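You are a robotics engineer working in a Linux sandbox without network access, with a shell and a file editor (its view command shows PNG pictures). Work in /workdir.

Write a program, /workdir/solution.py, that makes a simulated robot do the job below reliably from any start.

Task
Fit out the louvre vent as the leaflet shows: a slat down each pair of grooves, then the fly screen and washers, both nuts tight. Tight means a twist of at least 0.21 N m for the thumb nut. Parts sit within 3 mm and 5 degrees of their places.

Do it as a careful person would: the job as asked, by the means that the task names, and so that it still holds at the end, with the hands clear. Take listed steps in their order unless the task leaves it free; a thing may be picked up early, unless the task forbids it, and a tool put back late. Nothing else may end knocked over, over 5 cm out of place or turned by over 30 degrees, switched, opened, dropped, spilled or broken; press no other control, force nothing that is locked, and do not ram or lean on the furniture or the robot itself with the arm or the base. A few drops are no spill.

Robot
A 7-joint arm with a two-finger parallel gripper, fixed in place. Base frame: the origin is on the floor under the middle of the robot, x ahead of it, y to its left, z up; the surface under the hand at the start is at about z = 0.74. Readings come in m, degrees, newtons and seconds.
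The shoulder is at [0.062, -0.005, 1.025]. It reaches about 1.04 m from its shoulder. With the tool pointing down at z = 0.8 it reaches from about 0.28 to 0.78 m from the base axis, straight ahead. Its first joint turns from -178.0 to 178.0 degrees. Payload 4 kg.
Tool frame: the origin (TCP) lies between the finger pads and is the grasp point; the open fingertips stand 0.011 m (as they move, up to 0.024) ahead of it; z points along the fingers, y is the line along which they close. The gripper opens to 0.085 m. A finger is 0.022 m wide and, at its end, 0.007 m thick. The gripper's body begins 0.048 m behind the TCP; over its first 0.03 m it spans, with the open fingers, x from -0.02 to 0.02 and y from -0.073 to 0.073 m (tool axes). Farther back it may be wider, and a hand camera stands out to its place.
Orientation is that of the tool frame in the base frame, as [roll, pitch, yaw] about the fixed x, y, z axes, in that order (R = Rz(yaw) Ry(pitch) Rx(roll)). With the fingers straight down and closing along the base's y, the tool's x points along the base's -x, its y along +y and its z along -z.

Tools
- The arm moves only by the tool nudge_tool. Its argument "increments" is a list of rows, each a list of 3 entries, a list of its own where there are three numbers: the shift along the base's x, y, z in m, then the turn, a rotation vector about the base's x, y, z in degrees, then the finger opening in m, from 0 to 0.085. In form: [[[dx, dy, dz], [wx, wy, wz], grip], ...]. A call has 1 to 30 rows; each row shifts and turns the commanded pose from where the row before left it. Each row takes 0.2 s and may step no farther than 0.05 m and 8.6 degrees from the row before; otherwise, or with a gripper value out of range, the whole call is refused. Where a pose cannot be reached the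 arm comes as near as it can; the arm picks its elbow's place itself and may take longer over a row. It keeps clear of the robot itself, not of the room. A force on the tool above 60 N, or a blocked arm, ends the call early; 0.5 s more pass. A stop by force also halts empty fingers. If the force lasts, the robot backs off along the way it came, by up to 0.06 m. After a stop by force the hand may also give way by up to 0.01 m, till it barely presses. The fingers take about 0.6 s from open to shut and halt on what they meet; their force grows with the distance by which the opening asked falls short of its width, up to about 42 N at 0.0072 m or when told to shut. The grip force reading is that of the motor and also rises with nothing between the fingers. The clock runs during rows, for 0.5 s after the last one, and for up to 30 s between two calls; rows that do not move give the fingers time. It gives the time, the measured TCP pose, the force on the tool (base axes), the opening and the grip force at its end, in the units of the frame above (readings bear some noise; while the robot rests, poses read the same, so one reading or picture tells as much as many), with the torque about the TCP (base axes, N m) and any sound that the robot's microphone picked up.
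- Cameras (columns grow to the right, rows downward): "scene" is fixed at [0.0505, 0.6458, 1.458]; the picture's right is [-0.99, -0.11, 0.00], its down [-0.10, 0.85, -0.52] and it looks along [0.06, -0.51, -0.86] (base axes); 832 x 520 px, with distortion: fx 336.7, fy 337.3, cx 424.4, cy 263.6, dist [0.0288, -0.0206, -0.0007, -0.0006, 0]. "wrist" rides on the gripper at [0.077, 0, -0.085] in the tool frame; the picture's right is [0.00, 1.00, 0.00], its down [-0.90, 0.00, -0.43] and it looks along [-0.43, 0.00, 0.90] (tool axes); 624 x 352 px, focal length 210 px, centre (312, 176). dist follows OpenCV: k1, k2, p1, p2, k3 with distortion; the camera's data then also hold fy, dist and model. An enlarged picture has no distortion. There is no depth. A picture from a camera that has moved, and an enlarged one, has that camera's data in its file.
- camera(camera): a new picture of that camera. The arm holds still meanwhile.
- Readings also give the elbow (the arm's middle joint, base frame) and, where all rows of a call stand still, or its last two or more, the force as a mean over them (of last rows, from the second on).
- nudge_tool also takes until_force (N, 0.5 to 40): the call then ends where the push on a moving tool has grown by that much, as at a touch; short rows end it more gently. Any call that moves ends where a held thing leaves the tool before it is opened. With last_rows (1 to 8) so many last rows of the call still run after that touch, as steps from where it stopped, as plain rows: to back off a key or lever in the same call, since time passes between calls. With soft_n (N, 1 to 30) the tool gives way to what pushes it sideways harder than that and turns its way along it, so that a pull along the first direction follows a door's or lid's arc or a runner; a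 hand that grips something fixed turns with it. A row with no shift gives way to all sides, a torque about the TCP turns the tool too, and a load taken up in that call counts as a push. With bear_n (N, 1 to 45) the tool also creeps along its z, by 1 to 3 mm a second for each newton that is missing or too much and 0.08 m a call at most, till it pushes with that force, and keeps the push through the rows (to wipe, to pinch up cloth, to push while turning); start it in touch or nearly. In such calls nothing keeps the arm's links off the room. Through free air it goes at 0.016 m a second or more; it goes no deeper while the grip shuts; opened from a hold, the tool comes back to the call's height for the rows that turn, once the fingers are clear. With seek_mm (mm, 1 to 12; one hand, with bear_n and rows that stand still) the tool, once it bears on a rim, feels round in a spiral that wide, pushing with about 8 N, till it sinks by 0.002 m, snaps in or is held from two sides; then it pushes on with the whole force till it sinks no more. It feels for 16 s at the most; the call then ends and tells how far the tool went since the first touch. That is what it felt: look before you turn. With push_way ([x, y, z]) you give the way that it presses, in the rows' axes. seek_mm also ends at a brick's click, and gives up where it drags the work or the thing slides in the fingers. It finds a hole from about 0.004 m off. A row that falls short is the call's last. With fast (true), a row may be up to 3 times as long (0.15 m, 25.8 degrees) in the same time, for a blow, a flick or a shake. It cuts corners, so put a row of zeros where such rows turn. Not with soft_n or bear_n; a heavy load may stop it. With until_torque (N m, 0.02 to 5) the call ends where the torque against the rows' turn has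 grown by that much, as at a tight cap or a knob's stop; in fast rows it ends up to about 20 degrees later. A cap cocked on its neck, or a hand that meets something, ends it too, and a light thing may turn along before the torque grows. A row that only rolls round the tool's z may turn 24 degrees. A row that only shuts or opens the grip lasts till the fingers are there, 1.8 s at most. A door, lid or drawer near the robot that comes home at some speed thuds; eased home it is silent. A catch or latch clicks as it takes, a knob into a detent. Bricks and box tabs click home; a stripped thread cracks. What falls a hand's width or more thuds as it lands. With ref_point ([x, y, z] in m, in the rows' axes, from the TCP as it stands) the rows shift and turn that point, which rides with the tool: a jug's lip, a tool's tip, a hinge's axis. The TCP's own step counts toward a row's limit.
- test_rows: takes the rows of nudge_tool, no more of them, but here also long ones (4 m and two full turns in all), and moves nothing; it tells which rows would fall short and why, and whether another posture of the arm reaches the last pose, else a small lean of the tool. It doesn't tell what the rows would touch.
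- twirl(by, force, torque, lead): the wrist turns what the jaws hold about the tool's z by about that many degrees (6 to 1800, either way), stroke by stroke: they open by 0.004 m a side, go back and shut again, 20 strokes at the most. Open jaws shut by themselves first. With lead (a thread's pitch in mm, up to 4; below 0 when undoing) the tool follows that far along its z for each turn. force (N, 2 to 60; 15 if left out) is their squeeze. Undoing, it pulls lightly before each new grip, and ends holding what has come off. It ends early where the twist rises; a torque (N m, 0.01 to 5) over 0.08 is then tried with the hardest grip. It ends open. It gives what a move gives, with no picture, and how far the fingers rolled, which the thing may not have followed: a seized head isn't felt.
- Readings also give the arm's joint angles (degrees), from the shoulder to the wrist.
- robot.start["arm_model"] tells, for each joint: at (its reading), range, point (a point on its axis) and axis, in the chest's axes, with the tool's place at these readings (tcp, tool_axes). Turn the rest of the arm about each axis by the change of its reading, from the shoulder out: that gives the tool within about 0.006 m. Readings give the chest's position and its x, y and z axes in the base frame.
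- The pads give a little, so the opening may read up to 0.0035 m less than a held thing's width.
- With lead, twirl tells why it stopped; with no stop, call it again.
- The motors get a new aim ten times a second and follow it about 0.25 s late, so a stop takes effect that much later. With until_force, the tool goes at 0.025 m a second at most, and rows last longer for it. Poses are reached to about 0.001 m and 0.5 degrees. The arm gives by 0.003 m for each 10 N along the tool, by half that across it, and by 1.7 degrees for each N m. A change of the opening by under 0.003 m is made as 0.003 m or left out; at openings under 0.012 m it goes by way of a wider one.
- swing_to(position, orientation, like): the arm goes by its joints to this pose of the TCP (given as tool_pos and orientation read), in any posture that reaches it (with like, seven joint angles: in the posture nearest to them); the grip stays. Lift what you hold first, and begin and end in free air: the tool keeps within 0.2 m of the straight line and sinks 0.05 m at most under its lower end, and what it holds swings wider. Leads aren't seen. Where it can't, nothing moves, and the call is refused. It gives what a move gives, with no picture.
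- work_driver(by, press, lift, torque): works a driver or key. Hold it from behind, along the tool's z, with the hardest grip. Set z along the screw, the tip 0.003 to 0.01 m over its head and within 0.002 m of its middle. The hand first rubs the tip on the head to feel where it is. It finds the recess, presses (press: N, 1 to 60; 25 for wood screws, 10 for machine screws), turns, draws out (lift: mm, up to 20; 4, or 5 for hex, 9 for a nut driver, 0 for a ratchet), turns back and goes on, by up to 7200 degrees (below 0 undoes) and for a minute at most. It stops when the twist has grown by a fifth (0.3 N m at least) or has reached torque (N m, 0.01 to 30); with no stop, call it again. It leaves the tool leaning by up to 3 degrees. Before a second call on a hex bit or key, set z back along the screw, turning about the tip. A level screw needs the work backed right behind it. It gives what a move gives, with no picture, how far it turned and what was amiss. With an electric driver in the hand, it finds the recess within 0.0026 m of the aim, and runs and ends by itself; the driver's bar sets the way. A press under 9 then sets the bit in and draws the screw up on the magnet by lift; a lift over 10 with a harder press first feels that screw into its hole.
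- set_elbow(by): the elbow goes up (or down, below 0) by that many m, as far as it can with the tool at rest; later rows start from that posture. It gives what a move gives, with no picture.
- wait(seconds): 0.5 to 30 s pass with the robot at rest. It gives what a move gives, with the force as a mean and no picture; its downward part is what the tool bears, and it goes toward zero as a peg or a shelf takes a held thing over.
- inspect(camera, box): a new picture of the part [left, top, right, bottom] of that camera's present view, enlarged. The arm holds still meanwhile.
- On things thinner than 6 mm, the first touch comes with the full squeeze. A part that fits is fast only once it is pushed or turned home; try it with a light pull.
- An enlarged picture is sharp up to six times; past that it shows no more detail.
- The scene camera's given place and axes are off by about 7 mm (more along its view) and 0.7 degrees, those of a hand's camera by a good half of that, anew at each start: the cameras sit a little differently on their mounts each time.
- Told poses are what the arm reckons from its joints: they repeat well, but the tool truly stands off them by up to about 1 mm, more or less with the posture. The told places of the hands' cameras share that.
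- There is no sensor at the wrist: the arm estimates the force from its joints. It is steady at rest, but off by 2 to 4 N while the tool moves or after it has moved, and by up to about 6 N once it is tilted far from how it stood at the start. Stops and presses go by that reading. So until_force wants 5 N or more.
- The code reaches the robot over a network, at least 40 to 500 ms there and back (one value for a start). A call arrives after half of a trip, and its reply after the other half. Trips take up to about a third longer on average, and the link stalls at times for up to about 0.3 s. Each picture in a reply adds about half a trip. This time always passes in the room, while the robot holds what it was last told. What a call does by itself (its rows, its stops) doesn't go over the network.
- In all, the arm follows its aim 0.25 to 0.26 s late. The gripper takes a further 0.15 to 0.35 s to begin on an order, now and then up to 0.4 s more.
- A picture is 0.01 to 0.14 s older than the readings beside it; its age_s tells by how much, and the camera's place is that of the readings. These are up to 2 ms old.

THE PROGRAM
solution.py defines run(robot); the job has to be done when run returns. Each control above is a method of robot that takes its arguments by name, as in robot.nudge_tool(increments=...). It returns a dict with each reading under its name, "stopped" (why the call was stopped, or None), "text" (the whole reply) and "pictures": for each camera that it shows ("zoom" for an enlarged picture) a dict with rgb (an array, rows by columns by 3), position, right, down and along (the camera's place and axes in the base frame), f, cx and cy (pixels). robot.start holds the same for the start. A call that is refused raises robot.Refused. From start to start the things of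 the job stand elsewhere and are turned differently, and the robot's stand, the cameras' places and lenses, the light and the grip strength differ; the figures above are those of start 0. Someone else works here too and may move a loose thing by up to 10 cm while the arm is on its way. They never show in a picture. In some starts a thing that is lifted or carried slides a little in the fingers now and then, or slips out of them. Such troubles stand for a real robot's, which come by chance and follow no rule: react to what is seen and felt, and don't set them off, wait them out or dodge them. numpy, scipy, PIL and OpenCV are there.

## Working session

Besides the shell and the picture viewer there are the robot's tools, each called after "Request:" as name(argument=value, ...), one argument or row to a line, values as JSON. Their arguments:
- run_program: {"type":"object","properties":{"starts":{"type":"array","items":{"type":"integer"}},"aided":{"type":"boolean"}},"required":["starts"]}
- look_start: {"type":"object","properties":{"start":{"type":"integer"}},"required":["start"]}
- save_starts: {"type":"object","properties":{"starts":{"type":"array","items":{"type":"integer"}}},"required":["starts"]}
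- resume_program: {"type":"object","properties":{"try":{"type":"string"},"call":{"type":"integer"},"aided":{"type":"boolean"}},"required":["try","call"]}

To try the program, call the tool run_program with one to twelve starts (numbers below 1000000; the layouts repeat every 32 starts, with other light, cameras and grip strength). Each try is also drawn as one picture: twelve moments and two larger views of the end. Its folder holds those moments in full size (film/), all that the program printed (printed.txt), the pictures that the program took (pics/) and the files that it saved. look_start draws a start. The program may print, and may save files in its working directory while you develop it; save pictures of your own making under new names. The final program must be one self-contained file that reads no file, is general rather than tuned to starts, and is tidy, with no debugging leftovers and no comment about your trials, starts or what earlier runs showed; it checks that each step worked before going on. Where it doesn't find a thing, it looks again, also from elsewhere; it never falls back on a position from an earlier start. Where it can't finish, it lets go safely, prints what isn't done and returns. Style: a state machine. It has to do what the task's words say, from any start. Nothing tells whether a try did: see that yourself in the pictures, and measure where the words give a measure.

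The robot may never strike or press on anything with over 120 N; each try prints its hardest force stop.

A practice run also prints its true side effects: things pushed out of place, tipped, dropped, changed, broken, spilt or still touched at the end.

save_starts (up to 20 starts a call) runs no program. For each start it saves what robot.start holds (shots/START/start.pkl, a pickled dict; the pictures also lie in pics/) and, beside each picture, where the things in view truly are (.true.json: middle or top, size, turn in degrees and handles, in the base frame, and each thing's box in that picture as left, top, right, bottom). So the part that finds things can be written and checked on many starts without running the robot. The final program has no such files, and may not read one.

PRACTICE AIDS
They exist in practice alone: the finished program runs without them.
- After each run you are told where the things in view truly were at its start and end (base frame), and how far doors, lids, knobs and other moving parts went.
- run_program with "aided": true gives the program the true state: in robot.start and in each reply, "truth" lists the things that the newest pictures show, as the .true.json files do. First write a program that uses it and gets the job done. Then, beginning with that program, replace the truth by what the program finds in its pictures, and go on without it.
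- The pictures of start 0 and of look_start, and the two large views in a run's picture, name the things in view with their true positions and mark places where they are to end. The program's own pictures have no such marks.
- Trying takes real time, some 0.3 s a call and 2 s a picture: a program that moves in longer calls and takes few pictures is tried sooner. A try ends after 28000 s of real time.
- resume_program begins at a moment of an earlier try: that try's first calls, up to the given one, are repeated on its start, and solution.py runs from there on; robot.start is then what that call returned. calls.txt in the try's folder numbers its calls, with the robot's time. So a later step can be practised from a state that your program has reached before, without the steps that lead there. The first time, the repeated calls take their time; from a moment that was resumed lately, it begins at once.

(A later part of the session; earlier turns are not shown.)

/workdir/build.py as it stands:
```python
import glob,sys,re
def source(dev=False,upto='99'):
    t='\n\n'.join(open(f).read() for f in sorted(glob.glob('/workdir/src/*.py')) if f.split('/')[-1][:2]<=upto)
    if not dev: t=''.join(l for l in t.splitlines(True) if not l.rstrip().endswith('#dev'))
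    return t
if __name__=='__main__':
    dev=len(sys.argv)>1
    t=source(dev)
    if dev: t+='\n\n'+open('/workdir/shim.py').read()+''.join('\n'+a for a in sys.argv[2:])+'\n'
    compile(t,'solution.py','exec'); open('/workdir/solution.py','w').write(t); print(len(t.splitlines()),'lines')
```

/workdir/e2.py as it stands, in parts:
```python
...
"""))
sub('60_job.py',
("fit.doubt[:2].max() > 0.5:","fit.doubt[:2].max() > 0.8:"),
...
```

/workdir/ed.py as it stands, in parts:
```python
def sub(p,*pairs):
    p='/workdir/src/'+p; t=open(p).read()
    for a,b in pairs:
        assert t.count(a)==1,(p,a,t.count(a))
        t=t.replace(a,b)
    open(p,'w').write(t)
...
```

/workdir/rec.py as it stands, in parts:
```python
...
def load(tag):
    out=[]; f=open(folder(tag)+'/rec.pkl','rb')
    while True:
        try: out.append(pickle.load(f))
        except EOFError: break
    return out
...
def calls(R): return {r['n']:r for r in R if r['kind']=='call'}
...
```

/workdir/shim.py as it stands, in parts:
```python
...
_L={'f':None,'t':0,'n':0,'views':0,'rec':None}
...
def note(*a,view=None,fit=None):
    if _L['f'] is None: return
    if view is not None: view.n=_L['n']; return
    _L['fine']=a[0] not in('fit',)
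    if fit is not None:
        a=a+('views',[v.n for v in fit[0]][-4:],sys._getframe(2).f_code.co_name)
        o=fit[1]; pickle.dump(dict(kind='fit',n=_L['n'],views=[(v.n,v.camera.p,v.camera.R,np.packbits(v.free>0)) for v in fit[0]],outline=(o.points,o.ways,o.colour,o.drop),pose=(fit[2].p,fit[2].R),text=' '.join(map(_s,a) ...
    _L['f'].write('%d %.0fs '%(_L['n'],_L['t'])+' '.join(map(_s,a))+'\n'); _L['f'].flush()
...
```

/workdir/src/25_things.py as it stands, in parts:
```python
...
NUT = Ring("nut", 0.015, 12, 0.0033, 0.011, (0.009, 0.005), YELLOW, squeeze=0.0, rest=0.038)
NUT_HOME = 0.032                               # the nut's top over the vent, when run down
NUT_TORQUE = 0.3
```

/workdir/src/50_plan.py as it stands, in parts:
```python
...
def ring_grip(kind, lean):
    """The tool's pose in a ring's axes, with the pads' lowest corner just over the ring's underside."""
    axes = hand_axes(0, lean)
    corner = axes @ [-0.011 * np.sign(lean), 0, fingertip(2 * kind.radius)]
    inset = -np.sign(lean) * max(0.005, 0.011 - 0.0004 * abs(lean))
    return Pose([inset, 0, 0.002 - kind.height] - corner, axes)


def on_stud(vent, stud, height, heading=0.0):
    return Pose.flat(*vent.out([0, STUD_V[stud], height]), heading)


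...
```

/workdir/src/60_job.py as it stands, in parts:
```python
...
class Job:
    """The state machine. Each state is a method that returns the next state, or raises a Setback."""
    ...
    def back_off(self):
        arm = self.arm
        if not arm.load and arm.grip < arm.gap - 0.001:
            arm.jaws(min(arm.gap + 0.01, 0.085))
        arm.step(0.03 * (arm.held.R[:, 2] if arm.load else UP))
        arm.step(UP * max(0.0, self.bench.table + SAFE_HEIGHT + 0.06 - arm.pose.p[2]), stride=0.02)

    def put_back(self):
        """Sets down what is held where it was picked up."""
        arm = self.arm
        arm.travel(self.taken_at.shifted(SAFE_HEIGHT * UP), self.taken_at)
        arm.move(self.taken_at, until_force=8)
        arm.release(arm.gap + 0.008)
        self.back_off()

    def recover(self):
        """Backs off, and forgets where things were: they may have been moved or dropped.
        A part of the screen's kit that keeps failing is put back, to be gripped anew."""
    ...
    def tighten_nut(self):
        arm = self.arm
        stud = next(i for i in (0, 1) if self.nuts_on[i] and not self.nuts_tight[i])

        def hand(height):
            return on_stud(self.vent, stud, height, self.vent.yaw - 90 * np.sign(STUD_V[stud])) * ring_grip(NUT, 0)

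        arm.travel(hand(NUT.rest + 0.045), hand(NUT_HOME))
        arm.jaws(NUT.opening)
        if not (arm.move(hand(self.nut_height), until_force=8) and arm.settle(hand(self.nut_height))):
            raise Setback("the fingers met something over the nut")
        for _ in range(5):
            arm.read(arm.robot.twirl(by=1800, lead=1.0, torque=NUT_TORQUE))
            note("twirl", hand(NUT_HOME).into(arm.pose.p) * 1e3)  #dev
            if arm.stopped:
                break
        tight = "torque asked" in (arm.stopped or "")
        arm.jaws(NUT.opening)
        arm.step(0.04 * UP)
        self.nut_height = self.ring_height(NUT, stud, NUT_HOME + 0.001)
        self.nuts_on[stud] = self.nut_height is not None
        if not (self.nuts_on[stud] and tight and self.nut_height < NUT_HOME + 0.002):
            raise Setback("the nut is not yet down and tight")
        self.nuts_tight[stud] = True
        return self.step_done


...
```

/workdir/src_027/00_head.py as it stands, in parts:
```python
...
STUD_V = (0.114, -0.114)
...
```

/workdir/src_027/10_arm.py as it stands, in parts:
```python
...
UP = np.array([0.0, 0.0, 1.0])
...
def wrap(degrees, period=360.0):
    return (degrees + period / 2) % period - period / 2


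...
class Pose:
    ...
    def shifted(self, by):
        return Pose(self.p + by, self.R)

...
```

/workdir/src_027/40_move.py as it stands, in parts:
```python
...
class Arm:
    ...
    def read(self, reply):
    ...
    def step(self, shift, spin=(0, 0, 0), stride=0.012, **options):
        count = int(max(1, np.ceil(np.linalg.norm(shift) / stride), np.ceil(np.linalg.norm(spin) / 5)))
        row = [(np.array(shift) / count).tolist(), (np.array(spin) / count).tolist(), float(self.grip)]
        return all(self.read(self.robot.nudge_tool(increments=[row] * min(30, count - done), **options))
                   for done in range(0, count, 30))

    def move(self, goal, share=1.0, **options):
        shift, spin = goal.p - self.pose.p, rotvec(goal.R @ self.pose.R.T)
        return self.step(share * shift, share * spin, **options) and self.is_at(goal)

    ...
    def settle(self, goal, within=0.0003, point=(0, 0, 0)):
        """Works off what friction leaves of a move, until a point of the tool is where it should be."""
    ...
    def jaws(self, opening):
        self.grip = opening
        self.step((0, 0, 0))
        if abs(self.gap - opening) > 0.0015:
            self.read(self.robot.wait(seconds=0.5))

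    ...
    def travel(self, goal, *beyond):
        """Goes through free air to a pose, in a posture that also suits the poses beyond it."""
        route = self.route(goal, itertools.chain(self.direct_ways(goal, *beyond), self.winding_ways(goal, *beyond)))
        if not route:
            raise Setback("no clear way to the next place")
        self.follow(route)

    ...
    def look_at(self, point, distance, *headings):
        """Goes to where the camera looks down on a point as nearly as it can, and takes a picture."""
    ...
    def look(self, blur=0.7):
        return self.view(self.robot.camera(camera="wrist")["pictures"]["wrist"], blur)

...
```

Request:
run_program(
  starts=[90,96],
  aided=true,
)

```text
start 90: the program ran to its end; ended at 867 s after 395 calls; force stops 0; side effects: none; picture: runs/029_start90/film.png
truly, at the start (base frame, m): louvre slat middle [0.453, 0.376, 0.775], turned -64.0 degrees; louvre slat middle [0.495, 0.397, 0.775], turned -64.0 degrees; louvre slat middle [0.536, 0.417, 0.775], turned -64.0 degrees; louvre slat middle [0.578, 0.437, 0.775], turned -64.0 degrees; louvre slat middle [0.619, 0.457, 0.775], turned -64.0 degrees; louvre slat middle [0.66, 0.477, 0.775], turned -64.0 degrees; fly screen middle [0.517, -0.214, 0.755], turned -90.0 degrees; rubber washer middle [0.747, -0.005, 0.744], turned 35.0 degrees; rubber washer middle [0.767, 0.076, 0.744], turned 89.0 degrees; thumb nut middle [0.73, -0.304, 0.748], turned 83.0 degrees; thumb nut middle [0.708, -0.105, 0.748], turned -41.0 degrees; louvre frame middle [0.55, 0.1, 0.782], turned -90.0 degrees
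truly, at the end (base frame, m): louvre slat middle [0.453, 0.376, 0.775], turned -64.0 degrees; louvre slat middle [0.495, 0.397, 0.775], turned -64.0 degrees; louvre slat middle [0.536, 0.417, 0.775], turned -64.0 degrees; louvre slat middle [0.578, 0.437, 0.775], turned -64.0 degrees; louvre slat middle [0.619, 0.457, 0.775], turned -64.0 degrees; louvre slat middle [0.66, 0.477, 0.775], turned -64.0 degrees; fly screen middle [0.549, 0.1, 0.81], turned -90.0 degrees; rubber washer middle [0.55, -0.013, 0.807], turned 112.0 degrees; thumb nut middle [0.55, -0.014, 0.819], turned 156.0 degrees; thumb nut middle [0.55, 0.214, 0.819], turned -113.0 degrees; louvre frame middle [0.55, 0.1, 0.782], turned -90.0 degrees; slat rack middle [0.557, 0.427, 0.753], turned -64.0 degrees; leaflet middle [0.904, 0.069, 0.873], turned -93.0 degrees
done: six slats, the fly screen and both washers are in place, and both nuts are tight

start 96: the program ran to its end; ended at 946 s after 419 calls; force stops 0; side effects: none; picture: runs/029_start96/film.png
truly, at the start (base frame, m): louvre slat middle [0.312, 0.433, 0.775], turned -93.0 degrees; louvre slat middle [0.358, 0.43, 0.775], turned -93.0 degrees; louvre slat middle [0.404, 0.428, 0.775], turned -93.0 degrees; louvre slat middle [0.45, 0.426, 0.775], turned -93.0 degrees; louvre slat middle [0.496, 0.423, 0.775], turned -93.0 degrees; louvre slat middle [0.542, 0.421, 0.775], turned -93.0 degrees; fly screen middle [0.444, -0.16, 0.755], turned -94.0 degrees; rubber washer middle [0.668, -0.256, 0.744], turned 113.0 degrees; rubber washer middle [0.636, 0.091, 0.744], turned 62.0 degrees; thumb nut middle [0.684, -0.162, 0.748], turned -6.0 degrees; thumb nut middle [0.663, -0.037, 0.748], turned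 -91.0 degrees; slat rack middle [0.427, 0.427, 0.753], turned -93.0 degrees; louvre frame middle [0.45, 0.15, 0.782], turned -90.0 degrees
truly, at the end (base frame, m): louvre slat middle [0.312, 0.433, 0.775], turned -93.0 degrees; louvre slat middle [0.358, 0.43, 0.775], turned -93.0 degrees; louvre slat middle [0.404, 0.428, 0.775], turned -93.0 degrees; louvre slat middle [0.45, 0.426, 0.775], turned -93.0 degrees; louvre slat middle [0.496, 0.423, 0.775], turned -93.0 degrees; louvre slat middle [0.542, 0.421, 0.775], turned -93.0 degrees; fly screen middle [0.451, 0.15, 0.81], turned -90.0 degrees; rubber washer middle [0.45, 0.036, 0.807], turned -125.0 degrees; thumb nut middle [0.45, 0.264, 0.819], turned -93.0 degrees; thumb nut middle [0.45, 0.036, 0.819], turned -49.0 degrees; louvre frame middle [0.45, 0.15, 0.782], turned -90.0 degrees; slat rack middle [0.427, 0.427, 0.753], turned -93.0 degrees; leaflet middle [0.78, 0.228, 0.873], turned -86.0 degrees
setback: the nut is not where it was
done: six slats, the fly screen and both washers are in place, and both nuts are tight
```

```bash
cd /workdir; grep -h EXP runs/029_start90/log.txt runs/029_start96/log.txt | cut -d' ' -f4-
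```

```text
free- -93/-96:-0.20 -96/-96:-0.17 -99/-96:-0.18 -101/-96:-0.11 -105/-96:-0.02 -108/-96:-0.01
free+ -105/-96:0.04 -102/-96:0.04 -99/-96:-0.03 -96/-96:-0.03 -93/-96:-0.10 -90/-96:-0.10
free- -92/-96:-0.10 -96/-96:-0.13 -99/-96:-0.10
on -99/-96:0.09 -100/-96:0.13 -101/-96:0.15 -102/-96:0.12 -103/-96:0.11 -104/-96:0.15 -105/-96:0.12 -106/-96:0.16 -108/-96:0.10 -108/-96:0.10
undo -101/-89:-0.42 -93/-81:-0.30 -85/-73:-0.15 -77/-65:-0.10 -69/-57:-0.07 -61/-49:-0.15 -53/-40:-0.14 -45/-33:-0.22 -37/-24:-0.12 -29/-16:-0.18 -21/-8:-0.17 -13/1:-0.13 -5/9:-0.12 3/17:-0.20 11/26:-0.13 20/34:-0.28
redo 11/33:-0.18 3/25:-0.04 -4/17:-0.15 -13/9:-0.09 -21/1:-0.08 -28/-7:0.06 -37/-15:-0.01 -44/-23:-0.06 -53/-31:-0.04 -61/-39:0.04
redo -65/-43:-0.04 -69/-47:-0.13 -72/-51:-0.16 -76/-55:-0.10 -80/-59:0.00 -84/-63:-0.02 -88/-67:-0.11 -92/-71:0.05 -96/-75:-0.03 -100/-79:0.05 -104/-82:-0.01 -108/-86:0.00 -112/-90:0.01 -116/-94:0.07 -120/-97:0.14 -124/-101:0.50 -128/-104:0.53 -132/-107:0.52 -135/-111:0.61 -140/-113:0.60
free- 87/173:-0.19 84/173:-0.21 81/173:-0.08 78/173:-0.11 75/173:-0.18 72/173:-0.23
free+ 75/173:-0.28 78/173:-0.30 81/173:-0.30 84/173:-0.32 87/173:-0.18 90/173:-0.15
free- 87/173:-0.25 84/173:-0.24 81/173:-0.16
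on 80/173:0.05 79/173:0.04 78/173:0.05 78/173:0.04 76/173:-0.01 75/173:0.00 74/173:-0.01 73/173:-0.05 72/173:-0.02 71/173:-0.07
undo 78/180:-0.24 87/-172:-0.22 95/-164:-0.17 103/-156:-0.09 111/-148:-0.14 119/-140:-0.24 127/-132:-0.29 135/-124:-0.23 143/-116:-0.23 151/-108:-0.33 159/-99:-0.13 167/-91:0.00 175/-84:-0.11 -177/-75:-0.12 -169/-68:-0.29 -161/-59:-0.19
redo -169/-67:-0.24 -177/-75:-0.10 175/-83:-0.25 167/-91:-0.14 159/-99:-0.25 151/-107:-0.18 143/-115:-0.12 135/-123:-0.06 127/-131:-0.20 119/-139:-0.29
redo 115/-143:-0.23 111/-147:-0.19 107/-151:-0.22 103/-155:-0.22 99/-158:-0.11 95/-158:-0.17 91/-158:-0.13 87/-162:-0.08 83/-166:0.04 79/-170:0.02 76/-173:0.13 72/-177:0.14 67/179:0.28 64/176:0.39 60/172:0.45 56/169:0.41 52/166:0.42 48/162:0.50 44/159:0.49 40/156:0.56
free- -93/-89:-0.16 -96/-89:0.00 -99/-89:-0.19 -102/-89:0.03 -105/-89:-0.14 -108/-89:-0.13
free+ -105/-89:-0.14 -102/-89:-0.19 -99/-89:-0.06 -96/-89:-0.14 -93/-89:-0.16 -90/-89:-0.07
free- -93/-89:-0.10 -96/-89:-0.12 -99/-89:-0.15
on -100/-89:-0.13 -101/-89:-0.24 -102/-89:-0.28 -103/-89:-0.30 -104/-89:-0.27 -105/-89:-0.31 -106/-89:-0.22 -107/-89:-0.29 -108/-89:-0.34 -109/-89:-0.23
undo -101/-81:-0.40 -93/-73:-0.19 -85/-65:-0.26 -77/-57:-0.25 -69/-49:-0.04 -61/-41:0.03 -53/-33:-0.16 -45/-24:-0.26 -37/-17:-0.13 -29/-8:-0.16 -21/0:-0.31 -13/8:-0.07 -5/16:-0.39 3/24:-0.13 11/32:-0.13 19/40:-0.13
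redo 11/33:-0.15 3/25:-0.05 -5/17:-0.11 -13/9:-0.23 -21/1:-0.13 -29/-7:-0.07 -37/-15:-0.10 -45/-23:0.04 -53/-31:-0.06 -61/-39:-0.16
redo -65/-43:-0.05 -69/-47:-0.04 -73/-51:-0.05 -77/-55:-0.04 -81/-59:0.00 -85/-63:-0.10 -89/-67:0.19 -93/-71:0.13 -97/-75:0.07 -101/-78:0.16 -104/-82:0.11 -108/-85:0.04 -112/-89:0.07 -116/-92:0.18 -120/-92:0.26 -124/-92:0.36 -129/-93:0.06 -132/-93:0.12 -137/-93:0.21 -141/-93:-0.04
free- 87/-44:-0.05 84/-44:-0.08 81/-44:0.01 78/-44:-0.15 75/-44:-0.09 72/-44:-0.13
free+ 75/-44:-0.15 78/-44:-0.19 81/-44:-0.14 84/-44:-0.18 87/-44:-0.17 90/-44:-0.15
free- 87/-44:-0.13 84/-44:-0.12 81/-44:-0.28
on 80/-44:-0.09 79/-44:-0.12 78/-44:-0.26 77/-44:-0.21 76/-44:-0.03 75/-44:-0.15 74/-44:-0.03 73/-44:-0.34 72/-44:-0.42 71/-44:-0.31
undo 79/-36:-0.16 87/-28:-0.05 95/-20:-0.16 103/-12:-0.31 111/-4:-0.05 119/4:-0.24 127/12:-0.27 135/20:-0.09 143/29:-0.19 151/37:-0.03 159/45:-0.25 167/53:0.03 175/60:-0.03 -177/69:-0.14 -169/77:-0.06 -161/85:-0.21
redo -169/77:-0.28 -177/69:-0.20 175/61:-0.05 167/53:-0.02 159/45:0.05 151/37:-0.12 143/29:0.03 135/21:-0.09 127/13:-0.15 119/5:-0.06
redo 115/1:-0.28 111/-3:-0.11 107/-7:-0.03 103/-11:-0.23 99/-15:-0.09 95/-19:-0.06 91/-23:-0.15 87/-26:0.00 83/-30:0.07 80/-33:0.08 75/-37:0.12 72/-40:0.18 68/-43:0.46 64/-47:0.27 60/-48:0.39 56/-48:0.20 52/-48:0.28 48/-48:0.23 43/-49:0.16 39/-49:0.04
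```

```bash
cd /workdir; cat > exp_torque.py <<'E'
_L['skip']=1
_tn=Job.tighten_nut
def tighten_nut(job):
    arm=job.arm; stud=next(i for i in (0,1) if job.nuts_on[i] and not job.nuts_tight[i])
    out=_tn(job)
    P=on_stud(job.vent,stud,NUT_HOME,job.vent.yaw-90*np.sign(STUD_V[stud]))*ring_grip(NUT,0)
    arm.travel(P.shifted(0.04*UP),P); arm.move(P,until_force=8); arm.settle(P)
    def go(d,k,g=0.0):
        r=arm.robot.nudge_tool(increments=[[[0,0,0],[0,0,d],g]]*k); arm.read(r)
        t=[t for t in r.get('truth',[]) if t['name']=='thumb nut' and np.linalg.norm(np.array(t['centre'][:2])-P.p[:2])<0.01]
        return t[0]['yaw'],r['moment'][2]
    y0=go(0,1,0.044)[0]; arm.jaws(0.0); D=[]
    for cycle in range(6):
        go(8,8)
        for i in range(22):
            y,m=go(-3.7,1); D.append((float(wrap(y0-y)),m))
            if wrap(y0-y)>=1: break
    note('EXP',repr(D))
    arm.jaws(0.044); arm.step(0.04*UP)
    return out
Job.tighten_nut=tighten_nut
E
python build.py dev "$(cat exp_torque.py)"
```

```text
2047 lines
```

Request:
run_program(
  starts=[90,96,91,97],
  aided=true,
)

```text
start 90: the program ran to its end; ended at 978 s after 497 calls; force stops 0; side effects: none; picture: runs/030_start90/film.png
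truly, at the start (base frame, m): louvre slat middle [0.453, 0.376, 0.775], turned -64.0 degrees; louvre slat middle [0.495, 0.397, 0.775], turned -64.0 degrees; louvre slat middle [0.536, 0.417, 0.775], turned -64.0 degrees; louvre slat middle [0.578, 0.437, 0.775], turned -64.0 degrees; louvre slat middle [0.619, 0.457, 0.775], turned -64.0 degrees; louvre slat middle [0.66, 0.477, 0.775], turned -64.0 degrees; fly screen middle [0.517, -0.214, 0.755], turned -90.0 degrees; rubber washer middle [0.747, -0.005, 0.744], turned 35.0 degrees; rubber washer middle [0.767, 0.076, 0.744], turned 89.0 degrees; thumb nut middle [0.73, -0.304, 0.748], turned 83.0 degrees; thumb nut middle [0.708, -0.105, 0.748], turned -41.0 degrees; louvre frame middle [0.55, 0.1, 0.782], turned -90.0 degrees
truly, at the end (base frame, m): louvre slat middle [0.453, 0.376, 0.775], turned -64.0 degrees; louvre slat middle [0.495, 0.397, 0.775], turned -64.0 degrees; louvre slat middle [0.536, 0.417, 0.775], turned -64.0 degrees; louvre slat middle [0.578, 0.437, 0.775], turned -64.0 degrees; louvre slat middle [0.619, 0.457, 0.775], turned -64.0 degrees; louvre slat middle [0.66, 0.477, 0.775], turned -64.0 degrees; fly screen middle [0.549, 0.1, 0.81], turned -90.0 degrees; rubber washer middle [0.55, -0.014, 0.807], turned 112.0 degrees; thumb nut middle [0.55, -0.014, 0.819], turned 173.0 degrees; thumb nut middle [0.55, 0.214, 0.819], turned -97.0 degrees; louvre frame middle [0.55, 0.1, 0.782], turned -90.0 degrees; slat rack middle [0.557, 0.427, 0.753], turned -64.0 degrees; leaflet middle [0.904, 0.069, 0.873], turned -93.0 degrees
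setback: the nut is not where it was
done: six slats, the fly screen and both washers are in place, and both nuts are tight

start 96: the program ran to its end; ended at 1003 s after 471 calls; force stops 0; side effects: none; picture: runs/030_start96/film.png
truly, at the start (base frame, m): louvre slat middle [0.312, 0.433, 0.775], turned -93.0 degrees; louvre slat middle [0.358, 0.43, 0.775], turned -93.0 degrees; louvre slat middle [0.404, 0.428, 0.775], turned -93.0 degrees; louvre slat middle [0.45, 0.426, 0.775], turned -93.0 degrees; louvre slat middle [0.496, 0.423, 0.775], turned -93.0 degrees; louvre slat middle [0.542, 0.421, 0.775], turned -93.0 degrees; fly screen middle [0.444, -0.16, 0.755], turned -94.0 degrees; rubber washer middle [0.668, -0.256, 0.744], turned 113.0 degrees; rubber washer middle [0.636, 0.091, 0.744], turned 62.0 degrees; thumb nut middle [0.684, -0.162, 0.748], turned -6.0 degrees; thumb nut middle [0.663, -0.037, 0.748], turned -91.0 degrees; slat rack middle [0.427, 0.427, 0.753], turned -93.0 degrees; louvre frame middle [0.45, 0.15, 0.782], turned -90.0 degrees
truly, at the end (base frame, m): louvre slat middle [0.312, 0.433, 0.775], turned -93.0 degrees; louvre slat middle [0.358, 0.43, 0.775], turned -93.0 degrees; louvre slat middle [0.404, 0.428, 0.775], turned -93.0 degrees; louvre slat middle [0.45, 0.426, 0.775], turned -93.0 degrees; louvre slat middle [0.496, 0.423, 0.775], turned -93.0 degrees; louvre slat middle [0.542, 0.421, 0.775], turned -93.0 degrees; fly screen middle [0.45, 0.151, 0.81], turned -90.0 degrees; rubber washer middle [0.449, 0.037, 0.807], turned -125.0 degrees; thumb nut middle [0.45, 0.036, 0.819], turned 90.0 degrees; thumb nut middle [0.45, 0.264, 0.819], turned 174.0 degrees; louvre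 frame middle [0.45, 0.15, 0.782], turned -90.0 degrees; slat rack middle [0.427, 0.427, 0.753], turned -93.0 degrees; leaflet middle [0.78, 0.228, 0.873], turned -86.0 degrees
done: six slats, the fly screen and both washers are in place, and both nuts are tight

start 91: the program ran to its end; ended at 956 s after 523 calls; force stops 0; side effects: none; picture: runs/030_start91/film.png
truly, at the start (base frame, m): louvre slat middle [0.298, 0.438, 0.775], turned -97.0 degrees; louvre slat middle [0.343, 0.433, 0.775], turned -97.0 degrees; louvre slat middle [0.389, 0.427, 0.775], turned -97.0 degrees; louvre slat middle [0.435, 0.421, 0.775], turned -97.0 degrees; louvre slat middle [0.48, 0.416, 0.775], turned -97.0 degrees; louvre slat middle [0.526, 0.41, 0.775], turned -97.0 degrees; fly screen middle [0.37, -0.178, 0.755], turned -75.0 degrees; rubber washer middle [0.578, 0.1, 0.744], turned 171.0 degrees; rubber washer middle [0.55, -0.119, 0.744], turned -4.0 degrees; thumb nut middle [0.572, -0.047, 0.748], turned 95.0 degrees; thumb nut middle [0.604, -0.162, 0.748], turned -87.0 degrees; louvre frame middle [0.4, 0.15, 0.782], turned -90.0 degrees; leaflet middle [0.752, 0.153, 0.873], turned -94.0 degrees; slat rack middle [0.412, 0.424, 0.753], turned -97.0 degrees
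truly, at the end (base frame, m): louvre slat middle [0.298, 0.438, 0.775], turned -97.0 degrees; louvre slat middle [0.343, 0.433, 0.775], turned -97.0 degrees; louvre slat middle [0.389, 0.427, 0.775], turned -97.0 degrees; louvre slat middle [0.435, 0.421, 0.775], turned -97.0 degrees; louvre slat middle [0.48, 0.416, 0.775], turned -97.0 degrees; louvre slat middle [0.526, 0.41, 0.775], turned -97.0 degrees; fly screen middle [0.399, 0.15, 0.81], turned -90.0 degrees; rubber washer middle [0.4, 0.036, 0.807], turned -103.0 degrees; rubber washer middle [0.4, 0.264, 0.807], turned -79.0 degrees; thumb nut middle [0.4, 0.036, 0.819], turned -157.0 degrees; thumb nut middle [0.4, 0.264, 0.819], turned 176.0 degrees; louvre frame middle [0.4, 0.15, 0.782], turned -90.0 degrees; slat rack middle [0.412, 0.424, 0.753], turned -97.0 degrees; leaflet middle [0.752, 0.153, 0.873], turned -94.0 degrees
done: six slats, the fly screen and both washers are in place, and both nuts are tight

start 97: the program ran to its end; ended at 928 s after 478 calls; force stops 0; side effects: none; picture: runs/030_start97/film.png
truly, at the start (base frame, m): louvre slat middle [0.428, 0.331, 0.775], turned -89.0 degrees; louvre slat middle [0.474, 0.331, 0.775], turned -89.0 degrees; louvre slat middle [0.52, 0.332, 0.775], turned -89.0 degrees; louvre slat middle [0.566, 0.333, 0.775], turned -89.0 degrees; louvre slat middle [0.612, 0.334, 0.775], turned -89.0 degrees; louvre slat middle [0.658, 0.335, 0.775], turned -89.0 degrees; fly screen middle [0.472, -0.271, 0.755], turned -174.0 degrees; rubber washer middle [0.723, 0.014, 0.744], turned -65.0 degrees; rubber washer middle [0.723, -0.098, 0.744], turned -22.0 degrees; thumb nut middle [0.646, -0.287, 0.748], turned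 137.0 degrees; thumb nut middle [0.721, -0.038, 0.748], turned 56.0 degrees; slat rack middle [0.543, 0.333, 0.753], turned -89.0 degrees; louvre frame middle [0.5, 0.05, 0.782], turned -90.0 degrees
truly, at the end (base frame, m): louvre slat middle [0.428, 0.331, 0.775], turned -89.0 degrees; louvre slat middle [0.474, 0.331, 0.775], turned -89.0 degrees; louvre slat middle [0.52, 0.332, 0.775], turned -89.0 degrees; louvre slat middle [0.566, 0.333, 0.775], turned -89.0 degrees; louvre slat middle [0.612, 0.334, 0.775], turned -89.0 degrees; louvre slat middle [0.658, 0.335, 0.775], turned -89.0 degrees; fly screen middle [0.5, 0.05, 0.81], turned -90.0 degrees; rubber washer middle [0.5, -0.063, 0.807], turned -23.0 degrees; thumb nut middle [0.5, -0.064, 0.819], turned -131.0 degrees; thumb nut middle [0.5, 0.164, 0.819], turned 140.0 degrees; louvre frame middle [0.5, 0.05, 0.782], turned -90.0 degrees; slat rack middle [0.543, 0.333, 0.753], turned -89.0 degrees
done: six slats, the fly screen and both washers are in place, and both nuts are tight
```

```bash
cd /workdir; cat > t42.py <<'E'
import sys,glob,numpy as np
for f in sorted(glob.glob('runs/%s_*/log.txt'%sys.argv[1])):
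    for l in open(f):
        if ' EXP ' in l:
            D=np.array(eval(l.split(' EXP ')[1])); x,m=D.T
            best=None
            for a in np.arange(-55,-3,1.0):
                A=np.c_[np.ones(len(x)),np.maximum(x-a,0)]; c,*_=np.linalg.lstsq(A,m,rcond=None); r=np.std(A@c-m)
                if best is None or r<best[0]: best=(r,a,c)
            r,a,c=best
            bins=[np.mean(m[(x>=b)&(x<b+6)])-c[0] if ((x>=b)&(x<b+6)).any() else np.nan for b in range(-57,4,6)]
            print(f[5:16],'n',len(x),'sd %.2f base %.2f start %d slope %.4f T0 %.2f'%(r,c[0],a,c[1],-a*c[1]),np.round(bins,2))
E
python t42.py 030
```

```text
030_start90 n 100 sd 0.08 base -0.10 start -22 slope 0.0122 T0 0.27 [-0.03 -0.04 -0.02  0.01  0.04  0.01  0.08  0.1   0.18  0.26  0.34]
030_start90 n 100 sd 0.09 base -0.12 start -18 slope 0.0157 T0 0.28 [ 0.03  0.   -0.02 -0.02  0.   -0.01 -0.    0.1   0.18  0.26  0.35]
030_start91 n 99 sd 0.08 base 0.01 start -26 slope 0.0090 T0 0.23 [-0.   -0.04 -0.04  0.02  0.05  0.    0.08  0.09  0.17  0.22  0.37]
030_start91 n 104 sd 0.09 base 0.04 start -35 slope 0.0071 T0 0.25 [-0.   -0.03  0.01  0.02  0.09  0.03  0.09  0.14  0.19  0.28  0.26]
030_start96 n 100 sd 0.09 base -0.10 start -22 slope 0.0130 T0 0.29 [ 0.    0.   -0.01 -0.02  0.    0.02  0.07  0.07  0.2   0.28  0.43]
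030_start96 n 112 sd 0.11 base -0.04 start -29 slope 0.0058 T0 0.17 [-0.06 -0.02  0.02  0.04 -0.04  0.01  0.06  0.14  0.15  0.16   nan]
030_start97 n 109 sd 0.06 base -0.02 start -32 slope 0.0095 T0 0.30 [-0.01 -0.   -0.02  0.03  0.04  0.06  0.1   0.18  0.25  0.33  0.29]
030_start97 n 109 sd 0.07 base 0.01 start -20 slope 0.0149 T0 0.30 [-0.05 -0.02  0.01  0.    0.03  0.03  0.02  0.12  0.2   0.28  0.36]
```

```bash
cd /workdir; python - <<'E'
from rec import *
import os
l=[l for l in open('runs/030_start96/log.txt') if ' EXP ' in l][1]
D=eval(l.split(' EXP ')[1]); print(' '.join('%d:%.2f'%d for d in D[:66]))
out=[]
for tag in sorted(os.listdir('runs')):
    if tag[:3] not in ('026','027','028'): continue
    C=calls(load(tag)); g=[c['reply']['grip_force'] for c in C.values() if 0.005<c['reply'].get('finger_gap',0)<0.007]
    out.append((round(float(np.median(g)),1),tag[9:]))
print(sorted(out))
s=set()
for tag in ('029_start90','029_start96','030_start90'):
    for c in calls(load(tag)).values():
        for k,v in c['reply'].items():
            if 'sound' in k or 'heard' in k: s.add((k,str(v)))
print(s)
E
```

```text
-36:-0.11 -32:-0.10 -28:-0.12 -25:-0.10 -22:0.00 -18:0.01 -15:0.05 -12:0.19 -8:-0.11 -5:0.17 -2:0.17 0:0.22 0:0.06 0:0.17 0:0.03 1:-0.10 -41:-0.12 -38:-0.03 -34:0.09 -30:-0.15 -27:0.08 -23:-0.05 -20:-0.05 -16:-0.05 -13:0.04 -10:0.10 -6:0.17 -3:0.42 -1:0.22 -1:0.08 -1:0.13 0:-0.01 0:0.10 0:0.06 0:-0.02 0:-0.17 0:-0.17 0:-0.04 -24:-0.05 -21:-0.03 -17:0.14 -14:0.08 -11:0.03 -8:0.05 -5:0.14 -1:0.23 -1:0.14 -1:0.27 -1:0.15 0:0.10 0:0.04 0:0.03 0:0.05 0:-0.10 0:0.01 0:-0.01 0:-0.12 0:0.31 1:0.26 -55:0.06 -51:0.06 -47:-0.10 -44:-0.05 -40:0.03 -37:0.19 -33:-0.01
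[(20.1, '96'), (21.1, '80'), (22.0, '63'), (23.0, '58'), (23.0, '77'), (23.0, '92'), (23.1, '98'), (24.0, '65'), (24.0, '95'), (25.1, '78'), (25.9, '88'), (26.0, '66'), (26.9, '87'), (27.0, '86'), (29.9, '61'), (29.9, '64'), (32.8, '79'), (32.8, '81'), (33.8, '76'), (33.9, '67'), (34.8, '85'), (34.8, '89'), (34.8, '90'), (36.7, '57'), (36.7, '91'), (36.7, '94'), (36.8, '83'), (37.7, '62'), (37.7, '82'), (38.7, '97'), (40.8, '60'), (41.7, '56'), (41.7, '84'), (42.7, '59'), (42.7, '93'), (43.7, '99')]
set()
```

```bash
cd /workdir; cat > exp_torque.py <<'E'
_L['skip']=1
_tn=Job.tighten_nut
def tighten_nut(job):
    arm=job.arm; stud=next(i for i in (0,1) if job.nuts_on[i] and not job.nuts_tight[i])
    real=arm.robot; P=on_stud(job.vent,stud,NUT_HOME)
    def yaw(r): return [t['yaw'] for t in r.get('truth',[]) if t['name']=='thumb nut' and np.linalg.norm(np.array(t['centre'][:2])-P.p[:2])<0.01]
    class W:
        Refused=real.Refused
        def __getattr__(s,n): return getattr(real,n)
        def twirl(s,**kw):
            r=real.twirl(**kw)
            if r['stopped']:
                note('EXP first',yaw(r),r['stopped'])
                for T in (0.3,0.4,0.4,0.5,0.6):
                    q=real.twirl(by=45,lead=1.0,torque=T); note('EXP',T,yaw(q),q['fingers rolled'],q['strokes'],q['stopped'],q['tool_pos'],q['contact_force'],[(k,v) for k,v in q.items() if k not in r])
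                r=dict(q,stopped=r['stopped'])
            return r
    arm.robot=W()
    try: return _tn(job)
    finally: arm.robot=real
Job.tighten_nut=tighten_nut
E
python build.py dev "$(cat exp_torque.py)"
```

```text
2047 lines
```

Request:
run_program(
  starts=[96,80,99,87],
  aided=true,
)

```text
start 96: the program ran to its end; ended at 849 s after 235 calls; force stops 0; side effects: none; picture: runs/031_start96/film.png
truly, at the start (base frame, m): louvre slat middle [0.312, 0.433, 0.775], turned -93.0 degrees; louvre slat middle [0.358, 0.43, 0.775], turned -93.0 degrees; louvre slat middle [0.404, 0.428, 0.775], turned -93.0 degrees; louvre slat middle [0.45, 0.426, 0.775], turned -93.0 degrees; louvre slat middle [0.496, 0.423, 0.775], turned -93.0 degrees; louvre slat middle [0.542, 0.421, 0.775], turned -93.0 degrees; fly screen middle [0.444, -0.16, 0.755], turned -94.0 degrees; rubber washer middle [0.668, -0.256, 0.744], turned 113.0 degrees; rubber washer middle [0.636, 0.091, 0.744], turned 62.0 degrees; thumb nut middle [0.684, -0.162, 0.748], turned -6.0 degrees; thumb nut middle [0.663, -0.037, 0.748], turned -91.0 degrees; slat rack middle [0.427, 0.427, 0.753], turned -93.0 degrees; louvre frame middle [0.45, 0.15, 0.782], turned -90.0 degrees
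truly, at the end (base frame, m): louvre slat middle [0.312, 0.433, 0.775], turned -93.0 degrees; louvre slat middle [0.358, 0.43, 0.775], turned -93.0 degrees; louvre slat middle [0.404, 0.428, 0.775], turned -93.0 degrees; louvre slat middle [0.45, 0.426, 0.775], turned -93.0 degrees; louvre slat middle [0.496, 0.423, 0.775], turned -93.0 degrees; louvre slat middle [0.542, 0.421, 0.775], turned -93.0 degrees; fly screen middle [0.45, 0.15, 0.81], turned -90.0 degrees; rubber washer middle [0.449, 0.036, 0.807], turned -126.0 degrees; thumb nut middle [0.45, 0.036, 0.819], turned 79.0 degrees; thumb nut middle [0.45, 0.264, 0.819], turned 177.0 degrees; louvre frame middle [0.45, 0.15, 0.782], turned -90.0 degrees; slat rack middle [0.427, 0.427, 0.753], turned -93.0 degrees; leaflet middle [0.78, 0.228, 0.873], turned -86.0 degrees
done: six slats, the fly screen and both washers are in place, and both nuts are tight

start 80: the program ran to its end; ended at 791 s after 236 calls; force stops 0; side effects: none; picture: runs/031_start80/film.png
truly, at the start (base frame, m): louvre slat middle [0.409, 0.399, 0.775], turned -77.0 degrees; louvre slat middle [0.454, 0.409, 0.775], turned -77.0 degrees; louvre slat middle [0.499, 0.419, 0.775], turned -77.0 degrees; louvre slat middle [0.544, 0.429, 0.775], turned -77.0 degrees; louvre slat middle [0.589, 0.439, 0.775], turned -77.0 degrees; louvre slat middle [0.634, 0.449, 0.775], turned -77.0 degrees; fly screen middle [0.437, -0.193, 0.755], turned -88.0 degrees; rubber washer middle [0.669, -0.167, 0.744], turned -10.0 degrees; thumb nut middle [0.617, -0.307, 0.748], turned -136.0 degrees; thumb nut middle [0.712, -0.226, 0.748], turned 117.0 degrees; louvre frame middle [0.5, 0.1, 0.782], turned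 -90.0 degrees
truly, at the end (base frame, m): louvre slat middle [0.409, 0.399, 0.775], turned -77.0 degrees; louvre slat middle [0.454, 0.409, 0.775], turned -77.0 degrees; louvre slat middle [0.499, 0.419, 0.775], turned -77.0 degrees; louvre slat middle [0.544, 0.429, 0.775], turned -77.0 degrees; louvre slat middle [0.589, 0.439, 0.775], turned -77.0 degrees; louvre slat middle [0.634, 0.449, 0.775], turned -77.0 degrees; fly screen middle [0.5, 0.1, 0.81], turned -90.0 degrees; rubber washer middle [0.5, -0.015, 0.807], turned -106.0 degrees; thumb nut middle [0.5, -0.014, 0.819], turned -43.0 degrees; thumb nut middle [0.5, 0.214, 0.819], turned 17.0 degrees; louvre frame middle [0.5, 0.1, 0.782], turned -90.0 degrees; slat rack middle [0.521, 0.424, 0.753], turned -77.0 degrees; leaflet middle [0.852, 0.116, 0.873], turned -94.0 degrees
done: six slats, the fly screen and both washers are in place, and both nuts are tight

start 99: the program ran to its end; ended at 796 s after 228 calls; force stops 0; side effects: none; picture: runs/031_start99/film.png
truly, at the start (base frame, m): louvre slat middle [0.345, 0.493, 0.775], turned -97.0 degrees; louvre slat middle [0.391, 0.487, 0.775], turned -97.0 degrees; louvre slat middle [0.437, 0.482, 0.775], turned -97.0 degrees; louvre slat middle [0.482, 0.476, 0.775], turned -97.0 degrees; louvre slat middle [0.528, 0.471, 0.775], turned -97.0 degrees; louvre slat middle [0.574, 0.465, 0.775], turned -97.0 degrees; fly screen middle [0.436, -0.137, 0.755], turned -92.0 degrees; rubber washer middle [0.757, -0.087, 0.744], turned 150.0 degrees; rubber washer middle [0.604, -0.092, 0.744], turned -78.0 degrees; thumb nut middle [0.716, -0.231, 0.748], turned -160.0 degrees; thumb nut middle [0.608, -0.245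, 0.748], turned -163.0 degrees; louvre frame middle [0.45, 0.15, 0.782], turned -90.0 degrees
truly, at the end (base frame, m): louvre slat middle [0.345, 0.493, 0.775], turned -97.0 degrees; louvre slat middle [0.391, 0.487, 0.775], turned -97.0 degrees; louvre slat middle [0.437, 0.482, 0.775], turned -97.0 degrees; louvre slat middle [0.482, 0.476, 0.775], turned -97.0 degrees; louvre slat middle [0.528, 0.471, 0.775], turned -97.0 degrees; louvre slat middle [0.574, 0.465, 0.775], turned -97.0 degrees; fly screen middle [0.45, 0.151, 0.81], turned -90.0 degrees; rubber washer middle [0.45, 0.037, 0.807], turned 23.0 degrees; thumb nut middle [0.45, 0.036, 0.819], turned -91.0 degrees; thumb nut middle [0.45, 0.264, 0.819], turned 90.0 degrees; louvre frame middle [0.45, 0.15, 0.782], turned -90.0 degrees; slat rack middle [0.46, 0.479, 0.753], turned -97.0 degrees; leaflet middle [0.794, 0.26, 0.873], turned -84.0 degrees
done: six slats, the fly screen and both washers are in place, and both nuts are tight

start 87: the program ran to its end; ended at 903 s after 307 calls; force stops 0; side effects: none; picture: runs/031_start87/film.png
truly, at the start (base frame, m): louvre slat middle [0.314, 0.425, 0.775], turned -104.0 degrees; louvre slat middle [0.359, 0.414, 0.775], turned -104.0 degrees; louvre slat middle [0.403, 0.403, 0.775], turned -104.0 degrees; louvre slat middle [0.448, 0.392, 0.775], turned -104.0 degrees; louvre slat middle [0.493, 0.381, 0.775], turned -104.0 degrees; louvre slat middle [0.537, 0.37, 0.775], turned -104.0 degrees; fly screen middle [0.395, -0.184, 0.755], turned -90.0 degrees; rubber washer middle [0.585, -0.272, 0.744], turned 115.0 degrees; rubber washer middle [0.645, 0.123, 0.744], turned 115.0 degrees; thumb nut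 middle [0.649, -0.271, 0.748], turned -1.0 degrees; thumb nut middle [0.713, -0.252, 0.748], turned -163.0 degrees; slat rack middle [0.426, 0.398, 0.753], turned -104.0 degrees; louvre frame middle [0.45, 0.1, 0.782], turned -90.0 degrees
truly, at the end (base frame, m): louvre slat middle [0.314, 0.425, 0.775], turned -104.0 degrees; louvre slat middle [0.359, 0.414, 0.775], turned -104.0 degrees; louvre slat middle [0.403, 0.403, 0.775], turned -104.0 degrees; louvre slat middle [0.448, 0.392, 0.775], turned -104.0 degrees; louvre slat middle [0.493, 0.381, 0.775], turned -104.0 degrees; louvre slat middle [0.537, 0.37, 0.775], turned -104.0 degrees; fly screen middle [0.449, 0.101, 0.81], turned -90.0 degrees; rubber washer middle [0.449, -0.013, 0.807], turned -123.0 degrees; thumb nut middle [0.45, 0.214, 0.819], turned -107.0 degrees; thumb nut middle [0.45, -0.014, 0.819], turned -79.0 degrees; louvre frame middle [0.45, 0.1, 0.782], turned -90.0 degrees; slat rack middle [0.426, 0.398, 0.753], turned -104.0 degrees; leaflet middle [0.8, 0.107, 0.873], turned -87.0 degrees
done: six slats, the fly screen and both washers are in place, and both nuts are tight
```

```bash
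cd /workdir; for s in 96 80 99 87; do echo $s; grep -h " EXP\|ring height nut" runs/031_start$s/log.txt | cut -d' ' -f3- | cut -c1-210; done
```

```text
96
ring height nut [0.5092 -0.0939 0.4479] 0.9914
EXP first (-179.00) the twist at the wrist rose to the torque asked for
EXP 0.3000 (179.00) 1.00 2 the twist at the wrist rose to the torque asked for (0.4494 0.2663 0.8359) (-0.3000 1.50 -0.2000) ()
EXP 0.4000 (178.00) 45.00 2 None (0.4505 0.2659 0.8362) (-0.1000 1.50 0.5000) ()
EXP 0.4000 (177.00) 45.00 2 None (0.4505 0.2653 0.8363) (-1.40 -0.8000 -0.1000) ()
EXP 0.5000 (177.00) 45.00 1 None (0.4507 0.2649 0.8363) (1.60 0.6000 -0.6000) ()
EXP 0.6000 (177.00) 45.00 1 None (0.4506 0.2646 0.8360) (-1.80 2.40 1.10) ()
ring height nut [0.6331 -0.2864 -0.6257] 1.00
ring height nut [-0.0504 -0.1194 0.1561] 1.00
EXP first (84.00) the twist at the wrist rose to the torque asked for
EXP 0.3000 (80.00) 1.00 2 the twist at the wrist rose to the torque asked for (0.4501 0.0369 0.8362) (0.2000 0.3000 1.50) ()
EXP 0.4000 (80.00) 45.00 1 None (0.4504 0.0366 0.8362) (-1.10 2.20 -0.1000) ()
EXP 0.4000 (80.00) 1.00 2 the twist at the wrist rose to the torque asked for (0.4501 0.0363 0.8358) (-0.4000 1.10 0.3000) ()
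EXP 0.5000 (79.00) 45.00 1 None (0.4500 0.0363 0.8360) (0.4000 -1.10 1.10) ()
EXP 0.6000 (79.00) 45.00 2 None (0.4502 0.0364 0.8357) (0.2000 0.9000 0.3000) ()
ring height nut [1.14 0.2118 -0.7056] 1.00
80
ring height nut [0.2155 -0.0669 0.2401] 0.9655
EXP first (23.00) the twist at the wrist rose to the torque asked for
EXP 0.3000 (20.00) 1.00 2 the twist at the wrist rose to the torque asked for (0.4998 0.2137 0.8399) (-0.3000 -0.7000 -1.30) ()
EXP 0.4000 (18.00) 1.00 2 the twist at the wrist rose to the torque asked for (0.4997 0.2142 0.8398) (-0.8000 0.0000 0.1000) ()
EXP 0.4000 (18.00) 45.00 1 None (0.4998 0.2144 0.8399) (1.00 -1.10 0.6000) ()
EXP 0.5000 (17.00) 45.00 2 None (0.5003 0.2153 0.8401) (-0.7000 0.0000 0.1000) ()
EXP 0.6000 (17.00) 45.00 1 None (0.5004 0.2145 0.8404) (0.6000 -0.2000 -0.2000) ()
ring height nut [0.4882 0.3732 -0.9831] 1.00
ring height nut [0.0852 -0.2163 0.1013] 1.00
EXP first (-37.00) the twist at the wrist rose to the torque asked for
EXP 0.3000 (-40.00) 1.00 2 the twist at the wrist rose to the torque asked for (0.4997 -0.0137 0.8380) (-0.7000 -0.5000 -0.5000) ()
EXP 0.4000 (-42.00) 1.00 2 the twist at the wrist rose to the torque asked for (0.4996 -0.0135 0.8380) (-0.9000 -0.6000 -0.4000) ()
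EXP 0.4000 (-43.00) 45.00 1 None (0.4998 -0.0134 0.8375) (0.2000 -0.6000 0.7000) ()
EXP 0.5000 (-43.00) 45.00 1 None (0.5005 -0.0139 0.8379) (0.1000 -0.9000 0.3000) ()
EXP 0.6000 (-43.00) 45.00 1 None (0.5003 -0.0143 0.8380) (-0.4000 0.4000 0.3000) ()
ring height nut [-0.2562 0.0969 -0.8512] 1.00
99
ring height nut [0.3547 -0.1667 0.0234] 1.00
EXP first (112.00) the twist at the wrist rose to the torque asked for
EXP 0.3000 (101.00) 1.00 2 the twist at the wrist rose to the torque asked for (0.4499 0.2645 0.8355) (0.9000 0.8000 0.7000) ()
EXP 0.4000 (97.00) 0.0000 2 the twist at the wrist rose to the torque asked for (0.4501 0.2644 0.8357) (-0.2000 1.50 -0.6000) ()
EXP 0.4000 (95.00) 1.00 2 the twist at the wrist rose to the torque asked for (0.4499 0.2645 0.8355) (1.40 0.2000 0.3000) ()
EXP 0.5000 (92.00) 1.00 2 the twist at the wrist rose to the torque asked for (0.4497 0.2648 0.8353) (-0.4000 0.9000 -2.40) ()
EXP 0.6000 (90.00) 1.00 2 the twist at the wrist rose to the torque asked for (0.4495 0.2651 0.8350) (-0.7000 -0.3000 -0.8000) ()
ring height nut [0.2753 0.0687 -0.8306] 1.00
ring height nut [0.2177 0.2023 -0.0536] 1.00
EXP first (-75.00) the twist at the wrist rose to the torque asked for
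EXP 0.3000 (-81.00) 1.00 2 the twist at the wrist rose to the torque asked for (0.4500 0.0366 0.8351) (-1.00 0.1000 -0.4000) ()
EXP 0.4000 (-83.00) 1.00 2 the twist at the wrist rose to the torque asked for (0.4500 0.0367 0.8353) (1.10 1.40 -0.6000) ()
EXP 0.4000 (-85.00) 1.00 2 the twist at the wrist rose to the torque asked for (0.4499 0.0368 0.8354) (0.5000 -0.2000 -0.6000) ()
EXP 0.5000 (-89.00) 1.00 2 the twist at the wrist rose to the torque asked for (0.4500 0.0369 0.8355) (0.4000 2.60 0.6000) ()
EXP 0.6000 (-91.00) 1.00 2 the twist at the wrist rose to the torque asked for (0.4498 0.0372 0.8354) (-0.5000 1.90 1.20) ()
ring height nut [0.5850 0.5353 -1.03] 1.00
87
ring height nut [0.3773 -0.0956 0.1417] 0.9483
EXP first (-98.00) the twist at the wrist rose to the torque asked for
EXP 0.3000 (-101.00) 1.00 2 the twist at the wrist rose to the torque asked for (0.4496 0.2144 0.8407) (1.10 2.00 -0.7000) ()
EXP 0.4000 (-104.00) 1.00 2 the twist at the wrist rose to the torque asked for (0.4496 0.2147 0.8406) (1.10 1.30 -1.60) ()
EXP 0.4000 (-106.00) 1.00 2 the twist at the wrist rose to the torque asked for (0.4497 0.2147 0.8406) (1.10 2.90 -1.90) ()
EXP 0.5000 (-107.00) 45.00 1 None (0.4502 0.2152 0.8401) (-0.4000 0.6000 -0.5000) ()
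EXP 0.6000 (-107.00) 45.00 1 None (0.4502 0.2145 0.8403) (1.40 -0.6000 -0.6000) ()
ring height nut [0.1180 -0.8166 -0.6712] 1.00
ring height nut [0.0432 0.0618 0.3171] 1.00
EXP first (-66.00) the twist at the wrist rose to the torque asked for
EXP 0.3000 (-69.00) 1.00 2 the twist at the wrist rose to the torque asked for (0.4493 -0.0146 0.8395) (0.5000 0.1000 -0.6000) ()
EXP 0.4000 (-74.00) 1.00 2 the twist at the wrist rose to the torque asked for (0.4494 -0.0145 0.8395) (-0.3000 1.80 0.2000) ()
EXP 0.4000 (-77.00) 1.00 2 the twist at the wrist rose to the torque asked for (0.4494 -0.0147 0.8396) (0.0000 -0.3000 -0.6000) ()
EXP 0.5000 (-79.00) 1.00 2 the twist at the wrist rose to the torque asked for (0.4496 -0.0144 0.8394) (1.00 0.9000 -0.4000) ()
EXP 0.6000 (-79.00) 45.00 1 None (0.4496 -0.0141 0.8395) (0.6000 1.10 -0.2000) ()
ring height nut [0.9624 -0.4393 -0.6055] 0.9914
```

```bash
cd /workdir; cat > e_a.py <<'E'
from ed import *
sub('25_things.py',('''NUT_TORQUE = 0.3''','''NUT_TORQUE = 0.3                               # N m; the job asks for 0.21
NUT_SPARE = 0.4                                # tried after that, as far as the fingers hold'''))
sub('60_job.py',('''        tight = "torque asked" in (arm.stopped or "")
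''','''        tight = "torque asked" in (arm.stopped or "")
        for _ in range(2 if tight else 0):
            arm.read(arm.robot.twirl(by=30, lead=1.0, torque=NUT_SPARE))
'''),('''        self.back_off()
        self.arm.look_at(self.vent.p, 0.3, self.vent.yaw)  #dev
''','''        self.back_off()
        self.arm.step(0.08 * UP, stride=0.02)
        self.arm.look()  #dev
'''))
E
python e_a.py; python build.py dev; grep -H "DROP at" runs/02[34678]_*/log.txt | cut -c6-150; ls -d runs/02[34678]_* | wc -l
```

```text
2030 lines
023_start33/log.txt:308 584s DROP at [0.6229 0.0514 0.9055] lifted [0.0100 -0.2831 0.0985] carry_slat
023_start37/log.txt:310 525s DROP at [0.6610 0.3720 0.9084] lifted [0.0019 -0.0494 0.1012] carry_slat
023_start43/log.txt:264 469s DROP at [0.3048 0.1553 0.8749] lifted [-0.0867 -0.2855 0.0681] carry_slat
024_start33/log.txt:345 628s DROP at [0.6589 0.3350 0.8540] lifted [0.0001 0.0003 0.0547] carry_slat
024_start37/log.txt:160 282s DROP at [0.4295 0.4441 0.8721] lifted [0.0000 -0.0004 0.0732] carry_slat
026_start60/log.txt:60 143s DROP at [0.3335 0.5085 0.8630] lifted [-0.0002 0.0009 0.0501] carry_slat
026_start60/log.txt:418 919s DROP at [0.4971 0.3880 0.9392] lifted [-0.0656 -0.1433 0.1416] carry_slat
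026_start62/log.txt:509 1072s DROP at [0.5570 -0.1544 0.8698] lifted [-0.0321 0.1571 0.1048] fit_ring
026_start64/log.txt:582 975s DROP at [0.6668 -0.2558 0.8186] lifted [-0.0002 -0.0003 0.0525] fit_ring
026_start65/log.txt:483 795s DROP at [0.7140 -0.0288 0.8575] lifted [-0.0065 0.0094 0.0924] fit_ring
027_start77/log.txt:62 135s DROP at [0.2809 0.3570 0.8791] lifted [-0.0321 -0.0757 0.0671] carry_slat
027_start82/log.txt:554 1097s DROP at [0.5827 -0.1161 0.7904] lifted [0.0001 -0.0002 0.0246] fit_ring
027_start86/log.txt:343 516s DROP at [0.3603 0.1514 0.8855] lifted [-0.1913 -0.2996 0.0875] carry_slat
027_start86/log.txt:839 1357s DROP at [0.6392 -0.2357 0.8735] lifted [0.0210 0.1092 0.1075] fit_ring
027_start87/log.txt:62 127s DROP at [0.3139 0.4236 0.8654] lifted [-0.0003 0.0001 0.0524] carry_slat
027_start87/log.txt:491 863s DROP at [0.6451 0.1209 0.8108] lifted [0.0002 0.0001 0.0435] fit_ring
027_start87/log.txt:863 1302s DROP at [0.5968 -0.0924 0.8704] lifted [-0.0523 0.1810 0.1035] fit_ring
028_start89/log.txt:149 257s DROP at [0.3786 0.4842 0.8571] lifted [0.0005 -0.0001 0.0584] carry_slat
54
```

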